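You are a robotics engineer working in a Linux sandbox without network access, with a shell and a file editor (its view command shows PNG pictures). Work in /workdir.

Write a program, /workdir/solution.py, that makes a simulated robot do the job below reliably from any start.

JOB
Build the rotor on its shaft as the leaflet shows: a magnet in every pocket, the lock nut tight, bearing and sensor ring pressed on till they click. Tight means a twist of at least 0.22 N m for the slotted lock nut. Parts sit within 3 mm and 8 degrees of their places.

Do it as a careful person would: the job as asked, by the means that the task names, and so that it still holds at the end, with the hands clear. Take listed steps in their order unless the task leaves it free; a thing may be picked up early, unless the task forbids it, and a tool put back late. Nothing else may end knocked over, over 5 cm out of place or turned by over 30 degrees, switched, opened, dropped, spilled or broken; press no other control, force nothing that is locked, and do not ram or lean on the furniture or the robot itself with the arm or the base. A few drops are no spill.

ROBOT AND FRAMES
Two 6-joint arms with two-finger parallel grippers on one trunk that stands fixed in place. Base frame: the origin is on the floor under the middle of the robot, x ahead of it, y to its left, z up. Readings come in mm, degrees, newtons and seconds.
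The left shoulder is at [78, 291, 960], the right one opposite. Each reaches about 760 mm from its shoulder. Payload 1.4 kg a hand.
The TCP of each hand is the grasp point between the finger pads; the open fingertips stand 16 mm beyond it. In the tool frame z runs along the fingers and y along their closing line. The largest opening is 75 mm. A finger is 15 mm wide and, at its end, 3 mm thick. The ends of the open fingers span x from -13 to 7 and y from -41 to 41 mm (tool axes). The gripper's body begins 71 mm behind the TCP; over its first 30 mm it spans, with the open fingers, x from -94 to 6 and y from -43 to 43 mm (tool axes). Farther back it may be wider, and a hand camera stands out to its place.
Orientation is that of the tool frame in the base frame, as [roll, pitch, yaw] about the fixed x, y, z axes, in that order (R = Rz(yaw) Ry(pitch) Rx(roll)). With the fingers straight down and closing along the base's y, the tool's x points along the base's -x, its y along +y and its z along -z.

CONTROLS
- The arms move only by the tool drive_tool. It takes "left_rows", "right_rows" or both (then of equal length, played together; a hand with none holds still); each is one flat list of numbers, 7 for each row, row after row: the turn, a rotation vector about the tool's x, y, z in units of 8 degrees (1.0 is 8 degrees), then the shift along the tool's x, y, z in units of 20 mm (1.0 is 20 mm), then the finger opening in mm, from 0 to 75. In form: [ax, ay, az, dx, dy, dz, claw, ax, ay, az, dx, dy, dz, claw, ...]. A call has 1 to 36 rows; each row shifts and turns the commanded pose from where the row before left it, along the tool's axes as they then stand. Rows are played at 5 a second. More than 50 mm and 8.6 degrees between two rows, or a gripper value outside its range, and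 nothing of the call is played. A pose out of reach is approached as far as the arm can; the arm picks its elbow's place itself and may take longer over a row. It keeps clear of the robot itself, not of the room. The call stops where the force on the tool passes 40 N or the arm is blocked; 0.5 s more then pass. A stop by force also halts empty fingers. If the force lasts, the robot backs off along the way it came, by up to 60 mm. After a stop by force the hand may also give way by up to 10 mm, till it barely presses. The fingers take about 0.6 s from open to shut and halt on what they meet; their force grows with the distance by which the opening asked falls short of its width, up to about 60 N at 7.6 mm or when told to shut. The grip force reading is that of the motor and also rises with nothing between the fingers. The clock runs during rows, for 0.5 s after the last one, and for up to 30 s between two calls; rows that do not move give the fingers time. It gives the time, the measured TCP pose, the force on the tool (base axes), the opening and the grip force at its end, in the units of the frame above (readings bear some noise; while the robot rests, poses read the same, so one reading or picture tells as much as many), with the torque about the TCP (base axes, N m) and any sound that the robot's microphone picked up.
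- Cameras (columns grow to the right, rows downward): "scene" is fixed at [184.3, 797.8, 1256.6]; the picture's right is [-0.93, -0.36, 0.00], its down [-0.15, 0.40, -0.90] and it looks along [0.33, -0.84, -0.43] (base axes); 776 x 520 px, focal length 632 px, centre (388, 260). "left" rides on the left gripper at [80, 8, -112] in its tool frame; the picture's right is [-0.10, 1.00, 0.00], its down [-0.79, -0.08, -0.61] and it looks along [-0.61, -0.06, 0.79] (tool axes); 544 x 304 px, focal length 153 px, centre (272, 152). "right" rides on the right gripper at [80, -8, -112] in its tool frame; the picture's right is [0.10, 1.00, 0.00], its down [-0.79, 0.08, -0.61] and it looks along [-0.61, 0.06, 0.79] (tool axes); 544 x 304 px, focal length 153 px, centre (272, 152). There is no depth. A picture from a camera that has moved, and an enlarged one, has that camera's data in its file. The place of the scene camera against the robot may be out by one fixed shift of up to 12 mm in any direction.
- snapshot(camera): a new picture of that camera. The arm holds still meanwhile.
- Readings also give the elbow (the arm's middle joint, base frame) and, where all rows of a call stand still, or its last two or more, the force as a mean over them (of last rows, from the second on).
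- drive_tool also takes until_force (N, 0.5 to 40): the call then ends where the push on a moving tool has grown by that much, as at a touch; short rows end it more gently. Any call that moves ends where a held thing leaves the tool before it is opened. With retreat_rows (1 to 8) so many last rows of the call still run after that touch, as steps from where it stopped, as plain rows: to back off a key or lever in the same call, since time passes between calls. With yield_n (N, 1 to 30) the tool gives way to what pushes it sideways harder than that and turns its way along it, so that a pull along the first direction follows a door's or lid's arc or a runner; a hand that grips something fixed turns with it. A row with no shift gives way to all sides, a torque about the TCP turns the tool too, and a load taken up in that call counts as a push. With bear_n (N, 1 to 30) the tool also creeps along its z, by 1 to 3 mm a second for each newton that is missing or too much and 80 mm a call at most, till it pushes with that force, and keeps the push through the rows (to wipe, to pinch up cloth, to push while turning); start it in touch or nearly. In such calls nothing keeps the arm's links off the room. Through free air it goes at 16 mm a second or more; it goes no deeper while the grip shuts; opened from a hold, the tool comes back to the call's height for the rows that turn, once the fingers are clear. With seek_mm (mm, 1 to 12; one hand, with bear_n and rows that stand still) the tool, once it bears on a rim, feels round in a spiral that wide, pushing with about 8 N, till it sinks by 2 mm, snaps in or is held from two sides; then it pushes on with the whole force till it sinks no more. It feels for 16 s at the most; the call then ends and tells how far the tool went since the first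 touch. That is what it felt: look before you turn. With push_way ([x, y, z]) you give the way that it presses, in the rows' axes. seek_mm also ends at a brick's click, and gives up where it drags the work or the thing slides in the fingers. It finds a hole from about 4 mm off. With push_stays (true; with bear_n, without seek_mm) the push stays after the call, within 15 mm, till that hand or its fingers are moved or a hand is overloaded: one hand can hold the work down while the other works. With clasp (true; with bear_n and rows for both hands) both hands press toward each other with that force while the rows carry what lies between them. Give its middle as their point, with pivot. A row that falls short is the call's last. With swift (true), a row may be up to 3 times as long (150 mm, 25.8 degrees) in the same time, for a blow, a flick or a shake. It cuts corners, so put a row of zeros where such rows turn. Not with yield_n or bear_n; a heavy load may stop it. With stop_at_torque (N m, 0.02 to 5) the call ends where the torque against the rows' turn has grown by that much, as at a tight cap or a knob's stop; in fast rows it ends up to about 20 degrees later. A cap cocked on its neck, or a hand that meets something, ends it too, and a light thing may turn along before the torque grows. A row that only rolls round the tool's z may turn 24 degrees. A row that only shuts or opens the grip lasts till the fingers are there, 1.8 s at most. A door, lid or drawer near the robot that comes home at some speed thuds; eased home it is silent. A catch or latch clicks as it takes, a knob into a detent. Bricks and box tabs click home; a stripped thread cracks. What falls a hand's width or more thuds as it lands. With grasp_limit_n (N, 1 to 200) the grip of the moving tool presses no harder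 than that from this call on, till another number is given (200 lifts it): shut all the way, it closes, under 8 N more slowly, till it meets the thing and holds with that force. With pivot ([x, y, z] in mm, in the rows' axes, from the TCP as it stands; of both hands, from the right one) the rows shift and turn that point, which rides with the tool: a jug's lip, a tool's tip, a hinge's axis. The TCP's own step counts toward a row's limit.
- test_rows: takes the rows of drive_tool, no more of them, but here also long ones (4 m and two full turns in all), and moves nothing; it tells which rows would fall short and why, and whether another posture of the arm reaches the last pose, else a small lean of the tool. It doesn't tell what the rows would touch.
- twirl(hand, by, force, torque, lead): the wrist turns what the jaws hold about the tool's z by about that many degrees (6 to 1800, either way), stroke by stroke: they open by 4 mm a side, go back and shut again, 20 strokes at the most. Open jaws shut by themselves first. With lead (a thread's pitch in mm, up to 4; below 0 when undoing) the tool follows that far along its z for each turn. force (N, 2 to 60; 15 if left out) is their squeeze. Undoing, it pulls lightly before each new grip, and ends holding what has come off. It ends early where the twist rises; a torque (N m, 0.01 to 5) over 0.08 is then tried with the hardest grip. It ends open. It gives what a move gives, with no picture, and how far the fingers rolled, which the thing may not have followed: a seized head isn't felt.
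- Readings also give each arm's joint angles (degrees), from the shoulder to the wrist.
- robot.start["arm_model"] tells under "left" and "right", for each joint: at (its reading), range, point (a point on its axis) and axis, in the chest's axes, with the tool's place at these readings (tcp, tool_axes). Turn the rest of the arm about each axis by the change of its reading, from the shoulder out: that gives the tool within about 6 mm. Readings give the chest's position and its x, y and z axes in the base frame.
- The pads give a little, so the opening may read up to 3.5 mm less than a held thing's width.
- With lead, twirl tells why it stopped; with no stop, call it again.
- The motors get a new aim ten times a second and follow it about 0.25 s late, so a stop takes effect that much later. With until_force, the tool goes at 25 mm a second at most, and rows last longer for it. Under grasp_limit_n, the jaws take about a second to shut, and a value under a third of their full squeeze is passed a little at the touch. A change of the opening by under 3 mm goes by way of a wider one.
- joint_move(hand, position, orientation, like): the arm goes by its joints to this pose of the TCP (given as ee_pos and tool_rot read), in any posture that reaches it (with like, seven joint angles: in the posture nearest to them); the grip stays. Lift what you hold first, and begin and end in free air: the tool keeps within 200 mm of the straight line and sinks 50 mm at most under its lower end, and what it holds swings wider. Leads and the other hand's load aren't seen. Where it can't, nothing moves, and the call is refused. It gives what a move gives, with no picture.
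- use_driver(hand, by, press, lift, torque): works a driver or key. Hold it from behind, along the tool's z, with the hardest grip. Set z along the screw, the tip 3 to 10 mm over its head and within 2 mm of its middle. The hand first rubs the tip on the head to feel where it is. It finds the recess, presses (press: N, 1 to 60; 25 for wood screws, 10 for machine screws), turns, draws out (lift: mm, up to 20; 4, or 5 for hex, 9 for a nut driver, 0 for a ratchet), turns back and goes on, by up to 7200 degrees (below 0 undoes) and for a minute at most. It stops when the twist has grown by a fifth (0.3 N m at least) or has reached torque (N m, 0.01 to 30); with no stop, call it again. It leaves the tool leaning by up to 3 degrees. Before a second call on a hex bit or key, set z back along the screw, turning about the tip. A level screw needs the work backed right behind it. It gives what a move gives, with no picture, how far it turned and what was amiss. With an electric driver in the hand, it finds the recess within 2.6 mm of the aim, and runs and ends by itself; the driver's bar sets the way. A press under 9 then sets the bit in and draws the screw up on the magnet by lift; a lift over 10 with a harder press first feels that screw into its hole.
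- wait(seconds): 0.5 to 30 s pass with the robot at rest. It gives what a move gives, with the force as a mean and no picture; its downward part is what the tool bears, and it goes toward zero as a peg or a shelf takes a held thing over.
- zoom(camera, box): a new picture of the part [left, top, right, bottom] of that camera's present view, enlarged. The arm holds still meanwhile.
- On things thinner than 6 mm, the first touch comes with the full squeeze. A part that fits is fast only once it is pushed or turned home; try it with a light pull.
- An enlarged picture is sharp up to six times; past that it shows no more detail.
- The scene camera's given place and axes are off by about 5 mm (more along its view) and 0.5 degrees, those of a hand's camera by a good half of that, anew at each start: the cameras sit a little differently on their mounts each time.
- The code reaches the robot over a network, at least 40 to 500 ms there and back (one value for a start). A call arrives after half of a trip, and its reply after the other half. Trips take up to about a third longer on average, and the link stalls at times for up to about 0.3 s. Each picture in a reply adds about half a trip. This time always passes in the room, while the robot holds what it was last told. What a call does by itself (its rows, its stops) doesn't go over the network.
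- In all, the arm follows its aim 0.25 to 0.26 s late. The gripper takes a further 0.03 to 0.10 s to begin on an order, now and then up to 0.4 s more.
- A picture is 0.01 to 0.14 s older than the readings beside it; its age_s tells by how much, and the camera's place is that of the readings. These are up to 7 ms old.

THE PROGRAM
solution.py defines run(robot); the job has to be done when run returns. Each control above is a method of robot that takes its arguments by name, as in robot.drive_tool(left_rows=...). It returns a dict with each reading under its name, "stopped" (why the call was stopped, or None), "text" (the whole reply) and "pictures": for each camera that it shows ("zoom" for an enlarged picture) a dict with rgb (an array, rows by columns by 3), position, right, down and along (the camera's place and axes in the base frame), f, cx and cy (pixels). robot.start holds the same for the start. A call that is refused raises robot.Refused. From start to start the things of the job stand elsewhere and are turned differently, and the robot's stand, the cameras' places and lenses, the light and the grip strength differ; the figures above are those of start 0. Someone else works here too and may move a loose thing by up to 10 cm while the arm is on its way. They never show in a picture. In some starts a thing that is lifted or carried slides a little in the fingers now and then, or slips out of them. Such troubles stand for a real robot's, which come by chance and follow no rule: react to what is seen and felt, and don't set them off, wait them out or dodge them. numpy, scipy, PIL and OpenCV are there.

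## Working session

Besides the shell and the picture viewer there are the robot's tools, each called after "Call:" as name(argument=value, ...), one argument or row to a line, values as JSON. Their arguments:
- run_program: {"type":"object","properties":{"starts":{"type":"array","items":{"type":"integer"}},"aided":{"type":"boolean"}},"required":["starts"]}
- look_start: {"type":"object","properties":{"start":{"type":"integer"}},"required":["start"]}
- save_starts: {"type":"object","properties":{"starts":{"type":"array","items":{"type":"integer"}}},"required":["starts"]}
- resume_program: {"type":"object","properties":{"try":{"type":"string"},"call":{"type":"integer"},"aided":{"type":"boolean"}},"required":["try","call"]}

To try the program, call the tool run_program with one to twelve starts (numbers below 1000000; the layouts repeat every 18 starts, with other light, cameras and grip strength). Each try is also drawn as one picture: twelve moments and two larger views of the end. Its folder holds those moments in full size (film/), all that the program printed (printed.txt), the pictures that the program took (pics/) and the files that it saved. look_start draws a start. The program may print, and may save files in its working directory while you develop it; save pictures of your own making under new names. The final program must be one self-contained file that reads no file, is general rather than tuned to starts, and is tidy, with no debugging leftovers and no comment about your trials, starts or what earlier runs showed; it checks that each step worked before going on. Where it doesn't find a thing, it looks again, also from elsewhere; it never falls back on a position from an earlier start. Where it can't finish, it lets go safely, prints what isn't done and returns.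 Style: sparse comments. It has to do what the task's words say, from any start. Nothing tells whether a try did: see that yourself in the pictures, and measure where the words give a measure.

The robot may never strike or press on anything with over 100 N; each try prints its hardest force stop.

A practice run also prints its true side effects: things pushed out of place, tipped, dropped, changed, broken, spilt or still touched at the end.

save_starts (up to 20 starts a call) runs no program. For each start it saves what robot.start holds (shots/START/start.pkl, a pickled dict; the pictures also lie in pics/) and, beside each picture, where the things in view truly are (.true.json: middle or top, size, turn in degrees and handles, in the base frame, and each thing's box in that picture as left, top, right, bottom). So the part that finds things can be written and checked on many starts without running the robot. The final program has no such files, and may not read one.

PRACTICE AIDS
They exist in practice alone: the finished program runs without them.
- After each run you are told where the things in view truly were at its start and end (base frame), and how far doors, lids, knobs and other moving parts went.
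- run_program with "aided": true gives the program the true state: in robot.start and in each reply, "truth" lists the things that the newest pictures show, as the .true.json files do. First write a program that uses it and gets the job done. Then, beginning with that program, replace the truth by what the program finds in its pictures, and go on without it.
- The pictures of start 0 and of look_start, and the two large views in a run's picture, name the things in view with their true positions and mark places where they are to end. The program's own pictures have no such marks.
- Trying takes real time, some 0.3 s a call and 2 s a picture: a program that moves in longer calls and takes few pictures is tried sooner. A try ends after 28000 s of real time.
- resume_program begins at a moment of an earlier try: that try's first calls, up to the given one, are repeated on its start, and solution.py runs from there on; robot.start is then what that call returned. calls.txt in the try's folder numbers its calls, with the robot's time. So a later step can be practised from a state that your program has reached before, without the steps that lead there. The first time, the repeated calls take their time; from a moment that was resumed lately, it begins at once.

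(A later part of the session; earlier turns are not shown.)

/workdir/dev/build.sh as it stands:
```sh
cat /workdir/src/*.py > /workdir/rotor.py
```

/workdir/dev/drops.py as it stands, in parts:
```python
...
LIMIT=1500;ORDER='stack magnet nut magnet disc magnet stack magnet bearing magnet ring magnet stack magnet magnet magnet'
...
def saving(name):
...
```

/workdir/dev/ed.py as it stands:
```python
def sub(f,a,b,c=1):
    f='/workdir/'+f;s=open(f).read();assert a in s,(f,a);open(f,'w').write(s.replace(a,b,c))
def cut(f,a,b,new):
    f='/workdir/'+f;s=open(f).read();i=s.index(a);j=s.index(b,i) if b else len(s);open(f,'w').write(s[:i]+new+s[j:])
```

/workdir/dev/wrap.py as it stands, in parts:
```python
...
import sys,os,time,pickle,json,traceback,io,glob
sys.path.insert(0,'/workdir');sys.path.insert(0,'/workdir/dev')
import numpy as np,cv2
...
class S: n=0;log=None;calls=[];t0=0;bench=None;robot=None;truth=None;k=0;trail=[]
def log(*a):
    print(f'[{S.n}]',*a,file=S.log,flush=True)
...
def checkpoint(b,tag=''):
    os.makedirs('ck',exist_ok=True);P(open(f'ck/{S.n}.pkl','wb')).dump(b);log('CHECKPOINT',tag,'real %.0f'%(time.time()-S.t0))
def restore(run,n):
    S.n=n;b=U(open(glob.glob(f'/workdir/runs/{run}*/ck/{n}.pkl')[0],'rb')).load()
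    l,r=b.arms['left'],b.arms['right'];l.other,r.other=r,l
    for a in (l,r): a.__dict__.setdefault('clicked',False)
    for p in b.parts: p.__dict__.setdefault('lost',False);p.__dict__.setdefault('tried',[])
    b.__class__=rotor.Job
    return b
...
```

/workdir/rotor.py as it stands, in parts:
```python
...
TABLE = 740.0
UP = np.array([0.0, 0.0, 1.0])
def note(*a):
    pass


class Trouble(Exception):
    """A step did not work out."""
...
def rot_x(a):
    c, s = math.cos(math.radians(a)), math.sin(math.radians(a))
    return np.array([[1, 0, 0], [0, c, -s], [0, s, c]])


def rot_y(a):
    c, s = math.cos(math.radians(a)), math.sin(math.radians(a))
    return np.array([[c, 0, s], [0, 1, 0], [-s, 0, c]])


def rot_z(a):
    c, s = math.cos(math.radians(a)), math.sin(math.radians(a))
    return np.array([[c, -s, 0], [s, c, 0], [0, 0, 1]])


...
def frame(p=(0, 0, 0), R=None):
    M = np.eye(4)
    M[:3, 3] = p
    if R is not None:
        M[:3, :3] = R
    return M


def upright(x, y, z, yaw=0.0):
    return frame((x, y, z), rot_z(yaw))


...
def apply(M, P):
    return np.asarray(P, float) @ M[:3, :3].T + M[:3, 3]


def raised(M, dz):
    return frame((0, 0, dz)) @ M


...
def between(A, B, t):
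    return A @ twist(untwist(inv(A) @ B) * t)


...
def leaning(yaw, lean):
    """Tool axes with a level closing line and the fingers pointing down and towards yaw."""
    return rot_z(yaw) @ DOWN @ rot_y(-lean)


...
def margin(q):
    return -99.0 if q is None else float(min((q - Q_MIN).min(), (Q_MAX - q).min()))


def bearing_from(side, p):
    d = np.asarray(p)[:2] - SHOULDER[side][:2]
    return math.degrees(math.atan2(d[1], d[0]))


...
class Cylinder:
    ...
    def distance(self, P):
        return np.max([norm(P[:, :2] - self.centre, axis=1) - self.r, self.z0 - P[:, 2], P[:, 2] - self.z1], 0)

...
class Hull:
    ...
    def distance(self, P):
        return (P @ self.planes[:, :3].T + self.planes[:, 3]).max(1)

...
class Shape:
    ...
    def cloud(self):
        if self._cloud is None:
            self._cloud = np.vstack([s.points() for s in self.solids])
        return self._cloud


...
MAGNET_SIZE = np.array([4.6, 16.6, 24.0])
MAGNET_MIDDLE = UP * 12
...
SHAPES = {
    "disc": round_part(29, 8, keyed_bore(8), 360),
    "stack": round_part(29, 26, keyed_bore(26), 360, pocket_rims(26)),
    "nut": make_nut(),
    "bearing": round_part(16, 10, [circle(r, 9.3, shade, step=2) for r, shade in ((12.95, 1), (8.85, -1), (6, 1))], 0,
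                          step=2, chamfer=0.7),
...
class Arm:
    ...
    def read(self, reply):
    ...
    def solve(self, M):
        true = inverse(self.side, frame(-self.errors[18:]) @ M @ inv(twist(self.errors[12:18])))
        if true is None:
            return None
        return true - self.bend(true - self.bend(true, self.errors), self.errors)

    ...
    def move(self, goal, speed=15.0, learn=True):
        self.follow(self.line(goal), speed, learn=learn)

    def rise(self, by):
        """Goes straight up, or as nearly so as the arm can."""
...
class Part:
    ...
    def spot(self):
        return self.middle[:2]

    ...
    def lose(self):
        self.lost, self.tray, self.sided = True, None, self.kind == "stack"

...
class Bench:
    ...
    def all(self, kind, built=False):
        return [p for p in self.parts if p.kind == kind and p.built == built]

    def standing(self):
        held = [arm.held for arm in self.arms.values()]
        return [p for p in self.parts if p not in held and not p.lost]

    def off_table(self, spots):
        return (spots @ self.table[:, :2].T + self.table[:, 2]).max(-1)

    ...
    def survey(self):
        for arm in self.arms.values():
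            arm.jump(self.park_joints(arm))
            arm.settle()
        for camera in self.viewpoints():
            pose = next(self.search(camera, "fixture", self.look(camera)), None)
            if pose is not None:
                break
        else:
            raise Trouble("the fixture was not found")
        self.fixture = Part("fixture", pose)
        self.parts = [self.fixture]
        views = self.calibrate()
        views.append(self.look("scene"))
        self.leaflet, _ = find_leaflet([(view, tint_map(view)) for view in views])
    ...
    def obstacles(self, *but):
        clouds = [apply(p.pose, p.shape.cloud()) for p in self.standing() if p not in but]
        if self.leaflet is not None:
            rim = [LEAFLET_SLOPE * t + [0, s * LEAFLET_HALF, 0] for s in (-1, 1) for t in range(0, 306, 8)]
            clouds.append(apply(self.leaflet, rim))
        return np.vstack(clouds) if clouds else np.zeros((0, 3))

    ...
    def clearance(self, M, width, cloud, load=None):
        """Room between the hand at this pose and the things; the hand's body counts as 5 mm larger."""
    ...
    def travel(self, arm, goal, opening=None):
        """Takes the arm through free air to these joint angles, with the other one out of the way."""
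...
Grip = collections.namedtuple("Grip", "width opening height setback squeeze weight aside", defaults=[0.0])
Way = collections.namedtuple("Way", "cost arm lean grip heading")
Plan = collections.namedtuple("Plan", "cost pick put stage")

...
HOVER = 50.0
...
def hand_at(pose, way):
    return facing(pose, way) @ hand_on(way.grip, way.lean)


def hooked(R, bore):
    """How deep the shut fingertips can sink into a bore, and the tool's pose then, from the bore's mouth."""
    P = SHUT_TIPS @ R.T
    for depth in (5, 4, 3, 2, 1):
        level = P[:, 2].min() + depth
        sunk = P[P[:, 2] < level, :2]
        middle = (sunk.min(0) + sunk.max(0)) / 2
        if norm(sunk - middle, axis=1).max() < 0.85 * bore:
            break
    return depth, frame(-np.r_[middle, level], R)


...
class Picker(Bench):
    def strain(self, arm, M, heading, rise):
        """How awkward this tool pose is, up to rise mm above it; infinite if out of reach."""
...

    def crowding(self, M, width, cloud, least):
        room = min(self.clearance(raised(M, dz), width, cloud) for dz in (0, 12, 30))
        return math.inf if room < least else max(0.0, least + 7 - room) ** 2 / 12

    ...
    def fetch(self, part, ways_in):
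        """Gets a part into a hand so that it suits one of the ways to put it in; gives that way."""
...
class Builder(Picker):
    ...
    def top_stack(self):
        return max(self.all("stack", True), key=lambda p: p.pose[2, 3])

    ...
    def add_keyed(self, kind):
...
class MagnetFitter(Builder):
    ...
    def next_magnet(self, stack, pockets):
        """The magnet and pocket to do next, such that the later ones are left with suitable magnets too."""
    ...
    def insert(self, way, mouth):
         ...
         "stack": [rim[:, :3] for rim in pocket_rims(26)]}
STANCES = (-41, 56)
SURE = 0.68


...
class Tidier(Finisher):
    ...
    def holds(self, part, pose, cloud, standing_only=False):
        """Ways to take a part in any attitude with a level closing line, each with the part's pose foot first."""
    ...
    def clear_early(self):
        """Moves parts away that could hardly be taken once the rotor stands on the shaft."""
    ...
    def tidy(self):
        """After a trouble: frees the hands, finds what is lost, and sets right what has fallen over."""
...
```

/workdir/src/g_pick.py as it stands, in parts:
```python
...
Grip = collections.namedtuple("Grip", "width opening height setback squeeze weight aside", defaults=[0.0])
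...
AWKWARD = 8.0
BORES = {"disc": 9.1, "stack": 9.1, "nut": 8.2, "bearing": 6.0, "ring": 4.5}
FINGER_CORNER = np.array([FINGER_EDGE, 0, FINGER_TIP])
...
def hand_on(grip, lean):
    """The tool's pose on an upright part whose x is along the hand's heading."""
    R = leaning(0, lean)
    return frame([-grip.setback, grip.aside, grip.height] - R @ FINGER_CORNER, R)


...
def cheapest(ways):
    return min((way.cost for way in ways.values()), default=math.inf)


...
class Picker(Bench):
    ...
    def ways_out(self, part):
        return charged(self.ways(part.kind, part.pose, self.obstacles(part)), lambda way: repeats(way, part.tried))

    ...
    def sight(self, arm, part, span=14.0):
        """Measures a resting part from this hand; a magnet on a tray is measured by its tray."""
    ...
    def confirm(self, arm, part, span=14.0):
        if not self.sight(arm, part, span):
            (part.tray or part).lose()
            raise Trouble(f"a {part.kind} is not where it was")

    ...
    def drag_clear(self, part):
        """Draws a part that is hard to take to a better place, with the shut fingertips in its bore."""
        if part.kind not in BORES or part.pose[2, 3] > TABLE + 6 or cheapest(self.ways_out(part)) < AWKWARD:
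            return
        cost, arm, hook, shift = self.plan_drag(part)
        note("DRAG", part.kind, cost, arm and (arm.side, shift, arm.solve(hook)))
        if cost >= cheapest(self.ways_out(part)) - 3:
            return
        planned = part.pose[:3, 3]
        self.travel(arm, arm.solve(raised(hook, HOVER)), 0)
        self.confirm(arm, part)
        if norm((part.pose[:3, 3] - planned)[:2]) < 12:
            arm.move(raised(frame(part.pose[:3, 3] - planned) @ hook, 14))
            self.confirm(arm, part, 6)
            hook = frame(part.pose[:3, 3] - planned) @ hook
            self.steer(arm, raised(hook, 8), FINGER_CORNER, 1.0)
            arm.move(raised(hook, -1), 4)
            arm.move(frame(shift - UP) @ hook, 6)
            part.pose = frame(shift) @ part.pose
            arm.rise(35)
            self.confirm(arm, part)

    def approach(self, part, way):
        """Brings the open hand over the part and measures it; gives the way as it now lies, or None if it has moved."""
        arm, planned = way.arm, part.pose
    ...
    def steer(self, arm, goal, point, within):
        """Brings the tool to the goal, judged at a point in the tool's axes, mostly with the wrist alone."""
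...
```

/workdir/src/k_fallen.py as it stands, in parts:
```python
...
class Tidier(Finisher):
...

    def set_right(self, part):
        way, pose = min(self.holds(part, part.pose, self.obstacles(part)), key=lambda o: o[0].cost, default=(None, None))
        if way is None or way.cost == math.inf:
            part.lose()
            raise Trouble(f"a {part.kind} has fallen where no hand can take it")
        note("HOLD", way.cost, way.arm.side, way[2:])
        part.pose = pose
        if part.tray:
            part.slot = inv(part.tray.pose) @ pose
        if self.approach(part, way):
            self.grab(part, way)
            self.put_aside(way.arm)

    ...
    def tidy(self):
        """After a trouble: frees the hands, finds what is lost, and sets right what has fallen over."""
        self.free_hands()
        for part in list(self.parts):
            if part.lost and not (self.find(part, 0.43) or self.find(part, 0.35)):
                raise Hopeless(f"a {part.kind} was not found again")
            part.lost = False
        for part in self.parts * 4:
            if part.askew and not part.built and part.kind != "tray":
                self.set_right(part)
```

```bash
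cd /workdir; cp -r src v/src_054; python3 - <<'E'
import sys;sys.path.insert(0,'/workdir/dev')
from ed import *
sub('src/g_pick.py','''Way = collections.namedtuple("Way", "cost arm lean grip heading")
''','''Way = collections.namedtuple("Way", "cost arm lean grip heading slant", defaults=[0])
''')
sub('src/g_pick.py','''def hooked(R, bore):''','''def way_off(way):
    """The direction in which the hand comes and leaves: upright, or aslant to get under an overhang."""
    return rot_z(way.heading) @ rot_y(-way.slant)[:, 2]


def backed_off(M, way, by):
    return frame(way_off(way) * by) @ M


def hooked(R, bore):''')
sub('src/g_pick.py','''    def crowding(self, M, width, cloud, least):
        room = min(self.clearance(raised(M, dz), width, cloud) for dz in (0, 12, 30))
''','''    def crowding(self, M, width, cloud, least, off=UP):
        shifts = [off * d for d in (0, 12, 30)] + [off * HOVER + UP * 25] * bool(off[2] < 1)
        room = min(self.clearance(frame(d) @ M, width, cloud) for d in shifts)
''')
sub('src/k_fallen.py','''            for arm in self.arms.values():
                way = Way(0, arm, lean, grip, heading)
                cost = self.strain(arm, hand_at(M, way), heading, HOVER)
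                if cost < math.inf:
                    cost += self.crowding(raised(hand_at(M, way), 1.5), grip.opening, cloud, -0.5)
''','''            for arm, slant in itertools.product(self.arms.values(), SLANTS):
                way = Way(0, arm, lean, grip, heading, slant)
                cost = self.strain(arm, hand_at(M, way), heading, HOVER)
                if cost < math.inf:
                    cost += self.crowding(raised(hand_at(M, way), 1.5), grip.opening, cloud, -0.5, way_off(way)) + slant / 15
''')
sub('src/k_fallen.py','''STANCES = (-41, 56)
''','''STANCES = (-41, 56)
SLANTS = (0, 60)
''')
E
sh dev/build.sh; cat > dev/near.py <<'E'
"""feasibility of holds for magnets fallen near the rotor"""
import sys;sys.path.insert(0,'/workdir/dev')
from wrap import *
import rotor as R,random,re
from rotor import *
def benches(run='054'):
    for d in sorted(glob.glob(f'/workdir/runs/{run}*')):
        cks=[int(m) for m in re.findall(r'\[(\d+)\] STEP 3 upper magnets',open(d+'/log.txt').read())]
        if cks: yield d[-3:],restore(d.split('/')[-1],cks[0])
def sample(b,rnd,r0,r1):
    while 1:
        r,a,k=rnd.uniform(r0,r1),rnd.uniform(0,360),rnd.choice([0,0,0,0,1,2])
        Rm=rot_z(rnd.uniform(0,360))@[rot_y(90),rot_x(90),np.eye(3)][k]
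        M=frame([*(b.fixture.spot+rot_z(a)[:2,0]*r),TABLE+(14 if r<54 else 0)+MAGNET_SIZE[k]/2],Rm)@frame(-MAGNET_MIDDLE)
        P=apply(M,SHAPES['magnet'].cloud())
        if all(s.distance(apply(inv(p.pose),P)).min()>-.1 for p in b.standing() for s in p.shape.solids): return M,r,a,k
if __name__=='__main__':
    rnd=random.Random(1);res=[]
    for name,b in benches():
        for i in range(12):
            M,r,a,k=sample(b,rnd,24,80);p=Part('magnet',M)
            hs=[w for w,_ in b.holds(p,M,b.obstacles())]
            res.append((r,a,k,*[min([w.cost for w in hs if w.slant in s],default=np.inf) for s in([0],SLANTS)]))
    res=np.array(res)
    for lo,hi in((24,36),(36,45),(45,55),(55,80)):
        q=res[(res[:,0]>=lo)&(res[:,0]<hi)];print(lo,hi,len(q),np.isfinite(q[:,3:]).mean(0))
    print(res[~np.isfinite(res[:,-1])][:,:3].round().T)
E
time python3 dev/near.py
```

```text
24 36 11 [0.36 0.36]
36 45 31 [0.52 0.61]
45 55 36 [0.72 0.75]
55 80 54 [0.67 0.67]
[[ 67.  26.  31.  52.  52.  51.  48.  41.  36.  73.  29.  68.  75.  38.  65.  68.  75.  39.  27.  39.  49.  69.  48.  53.  35.  65.  36.  61.  76.  41.  76.  36.  40.  38.  75.  42.  38.  79.  72.  53.  46.  79.  31.
   42.  75.  76.]
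 [  1.   9. 120. 348. 339.   9. 300. 309. 324. 351.  61.  68. 349.  26.   8. 118.  11. 298. 245. 329. 333. 351.  44. 337. 189. 323. 347. 307. 336.  38. 344.  28.  71.  29.  13.  96.  22.  54.  19.  33. 322. 357.  23.
   25. 334. 332.]
 [  0.   1.   2.   1.   0.   0.   2.   0.   0.   2.   1.   1.   0.   1.   0.   1.   0.   0.   2.   0.   0.   1.   0.   2.   2.   2.   2.   1.   0.   0.   0.   0.   0.   2.   0.   0.   1.   0.   0.   0.   0.   2.   0.
    0.   0.   0.]]
real	2m24.375s
user	2m23.953s
sys	0m0.180s
```

```bash
cd /workdir; cp v/src_054/*.py src/; sh dev/build.sh; grep -c slant rotor.py; grep -c "at\[0, 3\] < 3.5" rotor.py
cat > dev/near.py <<'E'
"""feasibility of holds for fallen magnets"""
import sys;sys.path.insert(0,'/workdir/dev')
from wrap import *
import rotor as R,random,re
from rotor import *
def benches(step='4 lower magnets',run='054'):
    for d in sorted(glob.glob(f'/workdir/runs/{run}*')):
        cks=[int(m) for m in re.findall(r'\[(\d+)\] STEP '+step,open(d+'/log.txt').read())]
        if cks: yield d[-3:],restore(d.split('/')[-1],cks[0])
def sample(b,rnd,centre,r0,r1):
    while 1:
        r,a,k=rnd.uniform(r0,r1),rnd.uniform(0,360),rnd.choice([0,0,0,0,0,0,1,2])
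        Rm=rot_z(rnd.uniform(0,360))@[rot_y(90),rot_x(90),np.eye(3)][k];s=centre+rot_z(a)[:2,0]*r
        z=14 if norm(s-b.fixture.spot)<54 else 11.8 if any((abs(apply(inv(t.pose),[*s,0])[:2])<[41,69]).all() for t in b.all('tray')) else 0
        M=frame([*s,TABLE+z+MAGNET_SIZE[k]/2],Rm)@frame(-MAGNET_MIDDLE)
        P=apply(M,SHAPES['magnet'].cloud())
        if all(s.distance(apply(inv(p.pose),P)).min()>-.1 for p in b.standing() for s in p.shape.solids): return M,r,z,k
if __name__=='__main__':
    rnd=random.Random(1);res=[]
    for name,b in benches():
        for i in range(20):
            m=rnd.choice(b.all('magnet'));b.parts.remove(m)
            M,r,z,k=sample(b,rnd,m.spot,5,70);p=Part('magnet',M)
            res.append((r,z,k,*p.spot,min([w.cost for w,_ in b.holds(p,M,b.obstacles())],default=np.inf)));b.parts.append(m)
    res=np.array(res)
    for z in (0,11.8,14):
        q=res[res[:,1]==z];print(z,len(q),np.isfinite(q[:,-1]).mean())
    print(res[~np.isfinite(res[:,-1])][:,:5].round().T)
E
time python3 dev/near.py; cat dev/drops.py
```

```text
1
1
0 147 0.9795918367346939
11.8 92 1.0
14 1 1.0
[[ 51.  41.  53.]
 [  0.   0.   0.]
 [  0.   0.   0.]
 [258. 273. 297.]
 [240. 278.  41.]]
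import sys;sys.path.insert(0,'/workdir/dev')
from wrap import *
from rotor import *
import rotor as R,random,copy
LIMIT=1500;ORDER='stack magnet nut magnet disc magnet stack magnet bearing magnet ring magnet stack magnet magnet magnet'
class Enough(BaseException): pass
NAMES={'stack':'stack','magnet':'blank','nut':'nut','disc':'disc','bearing':'bearing','ring':'sensor'}
def truths(b,part):
    """true things of this kind that are no other known part"""
    others=[p for p in b.parts if p.kind==part.kind and p is not part]
    seen={}
    for c in S.calls:
        if c[0]>S.since:
            for t in c[3].get('truth') or []:
                if NAMES[part.kind] in t['name'] and min([norm(p.middle-t['centre']) for p in others]+[99])>9: seen[0]=t
    t=seen.get(0)
    return t and (t['centre'],t['tilt'],t['foot_top_z'])
def saving(name):
    f=getattr(Tidier,name)
    def g(b,part,views,spot,span):
        os.makedirs('cases',exist_ok=True);vs=[copy.copy(v) for v in views]
        for v in vs: v.rgb=v.rgb.astype('uint8');v._responses=None
        P(open(f'cases/{S.n}.pkl','wb')).dump((b,part,vs,spot,span,truths(b,part),S.drop))
        R.locate=S.locate
        try: return f(b,part,views,spot,span)
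        finally: R.locate=S.hooked;log('TRUE',truths(b,part),'spot',spot.round())
    setattr(Tidier,name,g)
def recover(job,part):
    for k in range(5):
        try: job.tidy();return True
        except Hopeless as t: log('HOPELESS',t);return False
        except Exception as t: R.note('TROUBLE',t)
    log('HOPELESS many troubles');return False
def body(robot):
    job=Job(robot);S.bench=job;S.since=0;S.drop=0;res=[]
    rnd=random.Random(int(abs(robot.start['left_ee_pos'][1])*10))
    if not hasattr(Tidier,'sv'): Tidier.sv=1;saving('guess_magnet');saving('guess_round');S.hooked=R.locate
    def nt(*a):
        log(*a)
        if a[0]=='TROUBLE' and not isinstance(a[1],Trouble): log('CRASH',traceback.format_exc())
        if a[0] in('TROUBLE','GUESS') and time.time()-S.t0>LIMIT+400: raise Enough()
    R.note=nt
    order=ORDER.split();k=rnd.randrange(len(order));order=order[k:]+order[:k]
    try:
        job.survey();job.clear_early();job.add_keyed('disc');job.add_keyed('stack')
        for kind in order*3:
            if time.time()-S.t0>LIMIT: break
            if not job.all(kind) or kind=='magnet' and not job.top_stack().empty: continue
            log('STEP drop',kind,'| real %.0f'%(time.time()-S.t0));checkpoint(job)
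            try:
                if kind=='magnet':
                    part,k,ways=job.next_magnet(job.top_stack(),job.top_stack().empty);way=job.fetch(part,ways);arm=way.arm
                    goal=arm.solve(raised(tipped_at(facing(mouth_of(job.top_stack().pose,k),way),way.grip,-3),22)@inv(arm.facing))
                else:
                    part=job.all(kind)[0];way=job.fetch(part,job.ways_onto_shaft(kind));arm=way.arm
                    goal=arm.solve(job.fixture.pose@upright(0,0,SHAFT_TOP+16,0 if kind in GRIP_ANGLES else way.heading-yaw_of(job.fixture.pose))@inv(arm.grip if kind in GRIP_ANGLES else arm.facing))
                t=rnd.uniform(-.15,1.1);fol=arm.follow
                if t>0:
                    arm.follow=lambda path,**k: fol(path[:max(1,int(len(path)*t))],**k)
                    try: job.travel(arm,goal) if job.parked(arm.other) else (job.park(arm.other),job.travel(arm,goal))
                    finally: del arm.follow
                log('INJECT',kind,(arm.pose@arm.grip)[:3,3].round(),'t %.2f'%t);S.drop=S.n
                robot.drive_tool(**{arm.side+'_rows':[0,0,0,0,0,0,min(75,arm.width+5)]*2})
                arm.send([arm.aim]*5)
                log('NOT DROPPED')
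            except Trouble as t: log('TROUBLE',t)
            S.since=S.n;checkpoint(job);t0=time.time()
            ok=recover(job,part)
            if ok:
                S.since=S.n;job.look('scene',padded(part.outer_points(),30));tr=truths(job,part)
                log('CHECK',kind,'built' if part.built else '',part.middle.round(),tr,'%.0fs'%(time.time()-t0))
                if kind=='magnet' and not part.built:
                    for k in range(4):
                        al=job.all;job.all=lambda kd,built=False: [] if (kd,built)==('stack',False) else [part] if (kd,built)==('magnet',False) else al(kd,built)
                        try: nm=job.next_magnet(job.top_stack(),job.top_stack().empty)
                        finally: del job.all
                        job.next_magnet=lambda *a: nm
                        try: job.add_magnet()
                        except Trouble as t: log('TROUBLE',t)
                        finally: del job.next_magnet
                        if part.built or not recover(job,part) or part.built: break
                    ok=part.built;log('USED',ok)
            res.append(kind[0]+'-+'[ok])
            if not ok:
                job.parts.remove(part)
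                for a in job.arms.values():
                    if a.held: a.unload();a.fingers(75)
    except Enough: print('time')
    print(*res)
def run(robot):
    if not hasattr(S,'locate'): S.locate=R.locate
    main(robot,body)
real	1m0.146s
user	0m59.133s
sys	0m0.355s
```

```bash
cd /workdir; python3 - <<'E'
import sys;sys.path.insert(0,'/workdir/dev')
from ed import *
sub('src/k_fallen.py','''    def set_right(self, part):
        way, pose = min(self.holds(part, part.pose, self.obstacles(part)), key=lambda o: o[0].cost, default=(None, None))
        if way is None or way.cost == math.inf:
            part.lose()
            raise Trouble(f"a {part.kind} has fallen where no hand can take it")
''','''    def pushes(self, rear, shift, cloud, own):
        """Ways for the shut fingertips to come down behind a part and push it: cost, arm, first and last pose."""
        for arm, aside, lean in itertools.product(self.arms.values(), range(-90, 91, 15), (15, 30, 45, 58)):
            heading = bearing_from(arm.side, rear) + aside
            M = upright(*rear, heading) @ hand_on(FINGERTIPS, lean)
            last = frame(shift) @ M
            for run_up in (8, 16):
                first = frame(-run_up * shift / norm(shift)) @ M
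                cost = self.strain(arm, first, heading, HOVER) + self.strain(arm, last, heading, 5)
                if cost < math.inf and self.crowding(first, 0, own, 1.5) < math.inf:
                    cost += self.crowding(first, 0, cloud, 0.5)
                    if cost < math.inf and all(self.clearance(between(first, last, t), 0, cloud) > 0.5 for t in (1, 0.7, 0.5, 0.3)):
                        yield cost, arm, first, last
                    break

    def plan_shove(self, part):
        """The push that leaves a part easiest to take, however it turns: the shift, the arm, its first and last pose."""
        cloud, own = self.obstacles(part), apply(part.pose, part.shape.cloud())
        tree, places = cKDTree(cloud), []
        for angle, reach in itertools.product(range(0, 360, 20), (12, 25, 45)):
            shift = rot_z(angle)[:, 0] * reach
            room = [tree.query(own + 4 * UP + shift * t)[0].min() for t in np.linspace(0, 1, 6)]
            if min(room[1:]) > min(room[0], 2) and self.off_table(part.spot + shift[:2]) < -45:
                poses = [upright(*part.middle + shift, turn) @ frame(-part.middle) @ part.pose for turn in (0, 45)]
                after = [min([40] + [way.cost for way, _ in self.holds(part, M, cloud)]) for M in poses]
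                places.append((sum(after) - min(room[-1], 30) / 3 - reach / 10, shift))
        for _, shift in sorted(places, key=lambda o: o[0]):
            rear = part.foot + UP + shift * ((own - part.foot) @ shift).min() / (shift @ shift)
            push = min(self.pushes(rear, shift, cloud, own), key=lambda o: o[0], default=None)
            if push:
                return shift, *push[1:]
        raise Trouble(f"a {part.kind} has fallen where no hand can get at it")

    def shove(self, part):
        shift, arm, first, last = self.plan_shove(part)
        note("SHOVE", part.middle, shift, arm.side, arm.solve(first))
        self.travel(arm, arm.solve(raised(first, HOVER)), 0)
        planned = part.middle
        self.sight(arm, part, 6)
        first, last = (frame(part.middle - planned) @ M for M in (first, last))
        self.steer(arm, raised(first, 6), FINGER_CORNER, 1.5)
        for goal in (first, last, raised(first, 2)):
            with contextlib.suppress(Stopped):
                arm.move(goal, 5, learn=False)
        part.pose = frame(shift) @ part.pose

    def set_right(self, part):
        way, pose = min(self.holds(part, part.pose, self.obstacles(part)), key=lambda o: o[0].cost, default=(None, None))
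        if way is None or way.cost == math.inf:
            try:
                if not self.drag_clear(part):
                    self.shove(part)
            finally:
                part.lose()
            raise Trouble(f"a {part.kind} has fallen where no hand can take it")
''')
sub('src/k_fallen.py','''            if part.askew and not part.built and part.kind != "tray":
''','''            if not part.built and part.kind != "tray" and (part.askew or part.finds and not self.ways_out(part)):
''')
sub('src/k_fallen.py','''STANCES = (-41, 56)
''','''FINGERTIPS = Grip(0, 0, 0, 0, 0, 0)
STANCES = (-41, 56)
''')
sub('src/g_pick.py','''        """Draws a part that is hard to take to a better place, with the shut fingertips in its bore."""
        if part.kind not in BORES or part.pose[2, 3] > TABLE + 6 or cheapest(self.ways_out(part)) < AWKWARD:
            return
''','''        """Draws a part that is hard to take to a better place, with the shut fingertips in its bore; tells if it tried."""
        if part.kind not in BORES or part.pose[2, 3] > TABLE + 6 or cheapest(self.ways_out(part)) < AWKWARD:
            return False
''')
sub('src/g_pick.py','''        if cost >= cheapest(self.ways_out(part)) - 3:
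            return
''','''        if cost >= cheapest(self.ways_out(part)) - 3:
            return False
''')
sub('src/g_pick.py','''            arm.rise(35)
            self.confirm(arm, part)

''','''            arm.rise(35)
            self.confirm(arm, part)
        return True

''')
E
sh dev/build.sh; cat > dev/shove.py <<'E'
"""offline: repeated ideal shoves till a hold exists"""
import sys;sys.path.insert(0,'/workdir/dev')
from near import *
rnd=random.Random(int(sys.argv[1]))
for name,b in benches(sys.argv[2]):
    m=b.all('magnet')[0]
    for i in range(30):
        b.parts.remove(m);M,r,z,k=sample(b,rnd,b.fixture.spot,24,80);b.parts.append(m);m.pose=M;m.tray=None
        if min([w.cost for w,_ in b.holds(m,M,b.obstacles(m))],default=np.inf)==np.inf: break
    print(name,k,(m.middle-[*b.fixture.spot,740]).round(),end=' ');t=time.time()
    for j in range(4):
        try: shift,arm,first,last=b.plan_shove(m)
        except Trouble: print('NONE',end=' ');break
        m.pose=frame(shift)@m.pose;c=min([w.cost for w,_ in b.holds(m,m.pose,b.obstacles(m))],default=np.inf)
        print(shift[:2].round(),arm.side[0],'%.0f'%c,end=' ')
        if c<np.inf: break
    print('%.0fs'%(time.time()-t),flush=True)
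E
(timeout 550 python3 dev/shove.py 1 '4 lower magnets' > /tmp/s1 2>&1 &  timeout 550 python3 dev/shove.py 2 '3 upper magnets' > /tmp/s2 2>&1; wait); cat /tmp/s1 /tmp/s2
```

```text
176 1 [29.  5. 22.] NONE 29s
177 0 [-58. -37.   2.] [ 13. -22.] r 16 59s
178 0 [28. 70.  2.] [-34.  29.] l 15 15s
179 1 [ 42. -60.   8.] NONE 26s
180 1 [ 24. -34.  22.] NONE 58s
181 0 [ 25. -35.  16.] [-19.  16.] r inf NONE 33s
182 0 [ 69. -20.   2.] NONE 20s
183 0 [ 37. -11.  16.] NONE 35s
189 0 [48. -7. 16.] [  6. -10.] l 18 38s
190 0 [ -6. -32.  16.] NONE 27s
191 2 [ 29. -21.  26.] NONE 31s
193 0 [ 72. -12.   2.] NONE 18s
176 0 [ 73. -25.   2.] NONE 28s
177 0 [35.  8. 16.] NONE 41s
178 2 [43. -5. 26.] NONE 50s
179 0 [43.  2. 16.] NONE 32s
180 0 [ 26. -26.  16.] NONE 15s
181 0 [76. 12.  2.] NONE 49s
182 0 [-18.  48.  16.] [ 8. 44.] l 3 31s
183 0 [-19. -31.  16.] NONE 31s
189 2 [15. 28. 26.] [-34.  29.] l 0 27s
191 0 [52. -5. 16.] [19. 16.] r 18 55s
193 0 [-35.  13.  16.] [-23. -39.] l 1 22s
```

```bash
cd /workdir; cat > dev/tips.py <<'E'
import sys;sys.path.insert(0,'/workdir/dev')
from near import *
for name,b in benches(sys.argv[1]):
    if name not in('176','177','179','193'): continue
    cloud=b.obstacles();print(name,b.fixture.spot.round(),'leaflet',b.leaflet[:2,3].round())
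    for r,z in((32,15),(48,15),(66,1),(82,1)):
        row=[]
        for a in(-90,-60,-30,0,30,60,90):
            p=np.r_[b.fixture.spot+rot_z(a)[:2,0]*r,TABLE+z+1];n=[0,0]
            for arm,aside,lean,roll in itertools.product(b.arms.values(),range(-75,76,15),range(10,71,10),range(-90,91,30)):
                h=bearing_from(arm.side,p)+aside;Rm=leaning(h,lean)@rot_z(roll);P=SHUT_TIPS@Rm.T;M=frame(p-P[P[:,2].argmin()],Rm)
                if b.strain(arm,M,h,30)<np.inf and b.clearance(M,0,cloud)>.3: n[roll!=0]+=1
            row.append('%3d/%3d'%tuple(n))
        print(r,*row,flush=True)
E
(timeout 550 python3 dev/tips.py '4 lower magnets' > /tmp/s1 2>&1 &  timeout 550 python3 dev/tips.py '3 upper magnets' > /tmp/s2 2>&1; wait); paste /tmp/s1 /tmp/s2 | expand -t 64
```

```text
176 [531. 150.] leaflet [732.  99.]                             176 [531. 150.] leaflet [732.  99.]
32   0/100   0/ 46   0/ 18   0/  5   0/ 12   0/ 29   0/ 62      32   0/ 74   0/ 31   0/ 12   0/  3   0/  6   0/ 17   0/ 41
48   7/184   2/ 93   0/ 28   0/  7   1/ 30   1/ 62   3/112      48   9/127   2/ 64   0/ 20   0/  5   1/ 14   3/ 34   7/ 71
66   9/100   2/ 47   1/  9   0/  3   1/ 16   3/ 37   4/ 58      66   3/ 93   1/ 42   0/  6   0/  1   1/ 10   2/ 30   3/ 55
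82  24/184   9/ 92   2/ 28   0/ 11   4/ 34   8/ 71  18/120      82  11/151   2/ 76   1/ 18   0/  6   1/ 28   2/ 56   9/106
177 [480.   0.] leaflet [668.  78.]                             177 [480.   0.] leaflet [668.  78.]
32   0/ 71   0/ 33   0/ 15   0/ 15   0/ 24   0/ 42   0/ 86      32   0/ 61   0/ 25   0/  8   0/  7   0/ 16   0/ 37   0/ 75
48   6/141   4/ 98   2/ 44   0/ 30   2/ 55   5/108   9/163      48  10/100   5/ 62   2/ 21   0/ 17   2/ 31   5/ 74   9/127
66   0/  0   7/ 47   4/ 26   0/ 15   4/ 29   6/ 60   9/101      66   0/  0   6/ 41   2/ 18   0/  9   2/ 22   5/ 53   5/104
82   0/  0  15/103  10/ 58   4/ 37  10/ 62  19/129  26/190      82   0/  0   7/ 83   3/ 43   0/ 24   3/ 49   7/110  13/173
179 [531. -50.] leaflet [744. -39.]                             179 [531. -50.] leaflet [744. -39.]
32   0/ 63   0/ 30   0/ 11   0/  7   0/ 15   0/ 42   0/ 96      32   0/ 44   0/ 19   0/  5   0/  6   0/ 10   0/ 28   0/ 64
48   5/133   3/ 66   0/ 26   0/  8   0/ 27   1/ 80   7/175      48   8/ 88   4/ 34   0/ 16   0/  7   0/ 20   2/ 55   8/127
66   7/ 59   1/ 27   0/ 11   0/  2   0/ 11   2/ 34  10/ 96      66   3/ 60   0/ 25   0/  8   0/  1   0/  8   2/ 30   6/ 89
82  19/146   8/ 55   2/ 27   1/ 11   1/ 15   9/ 77  22/177      82  11/125   3/ 48   0/ 20   0/  9   0/ 16   3/ 64  11/149
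193 [530.   1.] leaflet [750. -36.]                             193 [530.   1.] leaflet [750. -36.]
32   0/ 84   0/ 40   0/ 13   0/  5   0/ 18   0/ 41   0/ 86      32   0/ 55   0/ 27   0/  7   0/  2   0/ 10   0/ 29   0/ 60
48   8/150   1/ 72   1/ 25   0/  6   0/ 27   1/ 73   7/157      48   9/ 98   1/ 43   1/ 17   0/  2   1/ 22   4/ 49   9/110
66   8/ 78   3/ 35   1/ 12   0/  4   0/ 14   0/  0   9/ 76      66   3/ 69   1/ 27   1/  6   0/  3   0/ 11   0/  0   4/ 70
82  22/142   8/ 76   2/ 30   0/ 13   1/ 29   0/  0  21/156      82  12/119   3/ 57   0/ 20   0/  8   0/ 25   0/  0  13/141
```

```bash
cd /workdir; python3 - <<'E'
import sys;sys.path.insert(0,'/workdir/dev')
from ed import *
cut('src/k_fallen.py','    def pushes(self','    def shove(self','''    def fingertips(self, p, cloud):
        """The arms, headings and poses, from this point, with which the shut fingertips can stand on it."""
        for aside, lean, roll in itertools.product(range(-75, 76, 15), range(10, 71, 10), range(-90, 91, 30)):
            depth, M = hooked(leaning(0, lean) @ rot_z(roll), math.inf)
            for arm in self.arms.values():
                heading = bearing_from(arm.side, p) + aside
                stance = upright(0, 0, depth, heading) @ M
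                if self.strain(arm, frame(p) @ stance, heading, 30) < math.inf and self.clearance(frame(p) @ stance, 0, cloud) > 0.5:
                    yield arm, heading, stance

    def pushes(self, part, shift, fingertips, cloud):
        """Ways for shut fingertips to come down behind a part and push it: cost, arm, first and last pose."""
        own, along = apply(part.pose, part.shape.cloud()), shift / norm(shift)
        rear = part.foot + UP + along * ((own - part.foot) @ along).min()
        for arm, heading, stance in fingertips:
            last = frame(rear + shift - 3 * along) @ stance
            starts = (frame(rear - run_up * along) @ stance for run_up in (7, 11, 16, 22))
            first = next((M for M in starts if self.crowding(M, 0, own, 1.5) < math.inf), None)
            if first is not None:
                cost = self.strain(arm, first, heading, HOVER) + self.strain(arm, last, heading, 5)
                cost += self.crowding(first, 0, cloud, 0.3)
                if cost < math.inf and all(self.clearance(between(first, last, t), 0, cloud) > 0.3 for t in (1, 0.75, 0.5, 0.25)):
                    yield cost, arm, first, last

    def plan_shove(self, part):
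        """The push that leaves a part easiest to take, however it turns: the shift, the arm, its first and last pose."""
        cloud, own = self.obstacles(part), apply(part.pose, part.shape.cloud())
        tree, places = cKDTree(cloud), []
        for angle, reach in itertools.product(range(0, 360, 20), (12, 25, 45)):
            shift = rot_z(angle)[:, 0] * reach
            room = [tree.query(own + 4 * UP + shift * t)[0].min() for t in np.linspace(0, 1, 6)]
            if min(room[1:]) > min(room[0], 2) and self.off_table(part.spot + shift[:2]) < -45:
                poses = [upright(*part.middle + shift, turn) @ frame(-part.middle) @ part.pose for turn in (0, 45)]
                after = [min([40] + [way.cost for way, _ in self.holds(part, M, cloud)]) for M in poses]
                stances = len(list(self.fingertips(part.foot + shift + UP, cloud)))
                places.append((sum(after) - stances / 10, shift))
        fingertips = list(self.fingertips(part.foot + UP, cloud))
        for _, shift in sorted(places, key=lambda o: o[0]):
            push = min(self.pushes(part, shift, fingertips, cloud), key=lambda o: o[0], default=None)
            if push:
                return shift, *push[1:]
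        raise Trouble(f"a {part.kind} has fallen where no hand can get at it")

''')
sub('src/k_fallen.py','''FINGERTIPS = Grip(0, 0, 0, 0, 0, 0)
''','')
sub('src/k_fallen.py','''                stances = len(list(self.fingertips(part.foot + shift + UP, cloud)))
                places.append((sum(after) - stances / 10, shift))
''','''                home = min(norm(part.spot + shift[:2] - (400, y)) for y in (-150, 150))
                places.append((sum(after) - min(room[-1], 20) / 2 + home / 5, shift))
''')
E
sh dev/build.sh
(timeout 560 python3 dev/shove.py 1 '4 lower magnets' > /tmp/s1 2>&1 &  timeout 560 python3 dev/shove.py 2 '3 upper magnets' > /tmp/s2 2>&1; wait); cat /tmp/s1 /tmp/s2
```

```text
176 1 [29.  5. 22.] NONE 16s
177 0 [-58. -37.   2.] [  4. -25.] l 2 63s
178 0 [28. 70.  2.] [-34.  29.] l 15 20s
179 1 [ 42. -60.   8.] [-34. -29.] r 15 20s
180 1 [ 24. -34.  22.] NONE 33s
181 0 [ 25. -35.  16.] [-19.  16.] r inf NONE 23s
182 0 [ 69. -20.   2.] [13. 22.] r 20 13s
183 0 [ 37. -11.  16.] [13. 22.] r inf [23. 39.] l 18 53s
189 0 [48. -7. 16.] [ 23. -39.] l 20 28s
190 0 [ -6. -32.  16.] [11. -4.] r inf [-11.  -4.] r 19 70s
191 2 [ 29. -21.  26.] [ 6. 10.] r inf [-2. 12.] r inf [ -2. -12.] l inf NONE 88s
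193 0 [ 72. -12.   2.] [ -8. -44.] r 17 10s
176 0 [ 73. -25.   2.] [19. 16.] r inf [  8. -44.] l 2 38s
177 0 [35.  8. 16.] [  2. -12.] l inf [ -2. -12.] l inf [ 6. 10.] r inf [13. 22.] r 18 91s
178 2 [43. -5. 26.] [-11.  -4.] r inf NONE 41s
179 0 [43.  2. 16.] [ -6. -10.] l inf NONE 33s
180 0 [ 26. -26.  16.] [-23. -39.] r 16 13s
181 0 [76. 12.  2.] [-8. 44.] l 2 27s
182 0 [-18.  48.  16.] [-42.  15.] l 2 35s
183 0 [-19. -31.  16.] [ 34. -29.] r 18 31s
189 2 [15. 28. 26.] [-34.  29.] l 0 28s
191 0 [52. -5. 16.] [ 23. -39.] l 15 41s
193 0 [-35.  13.  16.] [-23. -39.] l 1 38s
```

```bash
cd /workdir; python3 - <<'E'
import sys;sys.path.insert(0,'/workdir/dev')
from ed import *
sub('src/k_fallen.py','''                home = min(norm(part.spot + shift[:2] - (400, y)) for y in (-150, 150))
                places.append((sum(after) - min(room[-1], 20) / 2 + home / 5, shift))
''','''                x, y = part.spot + shift[:2] - self.fixture.spot
                places.append((sum(after) - min(room[-1], 20) / 2 - min(math.hypot(x, y), 60) - min(abs(y), 80) / 4, shift))
''')
E
sh dev/build.sh
(timeout 560 python3 dev/shove.py 1 '4 lower magnets' > /tmp/s1 2>&1 &  timeout 560 python3 dev/shove.py 2 '3 upper magnets' > /tmp/s2 2>&1; wait); cat /tmp/s1 /tmp/s2
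```

```text
176 1 [29.  5. 22.] NONE 14s
177 0 [-58. -37.   2.] [  4. -25.] l 2 56s
178 0 [28. 70.  2.] [-34.  29.] l 15 20s
179 1 [ 42. -60.   8.] [-23. -39.] r 15 20s
180 1 [ 24. -34.  22.] NONE 33s
181 0 [ 25. -35.  16.] [-19.  16.] r inf NONE 23s
182 0 [ 69. -20.   2.] [13. 22.] r 20 11s
183 0 [ 37. -11.  16.] [13. 22.] r inf [23. 39.] l 18 48s
189 0 [48. -7. 16.] [ 23. -39.] l 20 28s
190 0 [ -6. -32.  16.] [11. -4.] r inf [-11.  -4.] r 19 73s
191 2 [ 29. -21.  26.] [19. 16.] r inf [ 23. -39.] l 0 50s
193 0 [ 72. -12.   2.] [ -8. -44.] r 17 9s
176 0 [ 73. -25.   2.] [19. 16.] r inf [  8. -44.] l 2 37s
177 0 [35.  8. 16.] [  6. -10.] l inf [13. 22.] r 18 49s
178 2 [43. -5. 26.] [ 2. 12.] r inf [ 13. -22.] l inf [42. 15.] r 1 76s
179 0 [43.  2. 16.] [ 2. 12.] r inf [ 19. -16.] l inf [  8. -44.] r 26 53s
180 0 [ 26. -26.  16.] [-23. -39.] r 16 13s
181 0 [76. 12.  2.] [-8. 44.] l 2 26s
182 0 [-18.  48.  16.] [-34.  29.] l 2 38s
183 0 [-19. -31.  16.] [ 34. -29.] r 18 26s
189 2 [15. 28. 26.] [-34.  29.] l 0 29s
191 0 [52. -5. 16.] [ 23. -39.] l 15 38s
193 0 [-35.  13.  16.] [-23. -39.] l 1 26s
```

```bash
cd /workdir; python3 - <<'E'
s=open('dev/drops.py').read()
i=s.index("    order=ORDER.split()");j=s.index("                log('INJECT'")
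s=s[:i]+'''    try:
        job.survey();job.clear_early();job.add_keyed('disc');job.add_keyed('stack')
        for kind in ['magnet']*8:
            if time.time()-S.t0>LIMIT or not job.top_stack().empty: break
            log('STEP drop',kind,'| real %.0f'%(time.time()-S.t0));checkpoint(job)
            try:
                part,k,ways=job.next_magnet(job.top_stack(),job.top_stack().empty);way=job.fetch(part,ways);arm=way.arm;t=0
                for _ in range(3000):
                    p=job.fixture.spot+rot_z(rnd.uniform(-60,60))[:2,0]*rnd.uniform(36,50)
                    M=upright(*p,TABLE+rnd.uniform(60,120),rnd.uniform(-90,90))@inv(arm.facing)
                    if margin(arm.solve(M))>3 and min(job.clearance(raised(M,d),22,job.obstacles(),apply(arm.grip,part.shape.cloud()[::23])) for d in(0,20,40))>1: break
                job.travel(arm,arm.solve(raised(M,40)));arm.move(M)
'''+s[j:]
s=s.replace("for k in range(5):\n        try: job.tidy()","for k in range(9):\n        try: job.tidy()").replace("LIMIT=1500","LIMIT=1500").replace("saving('guess_magnet');saving('guess_round');","")
s=s.replace("if a[0]=='TROUBLE' and not","if a[0]=='SHOVE': checkpoint(job)\n        if a[0]=='TROUBLE' and not")
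open('dev/behind.py','w').write(s)
E
cp dev/behind.py solution.py; python3 -c "import ast;ast.parse(open('solution.py').read())"
```

```text
(no output)
```

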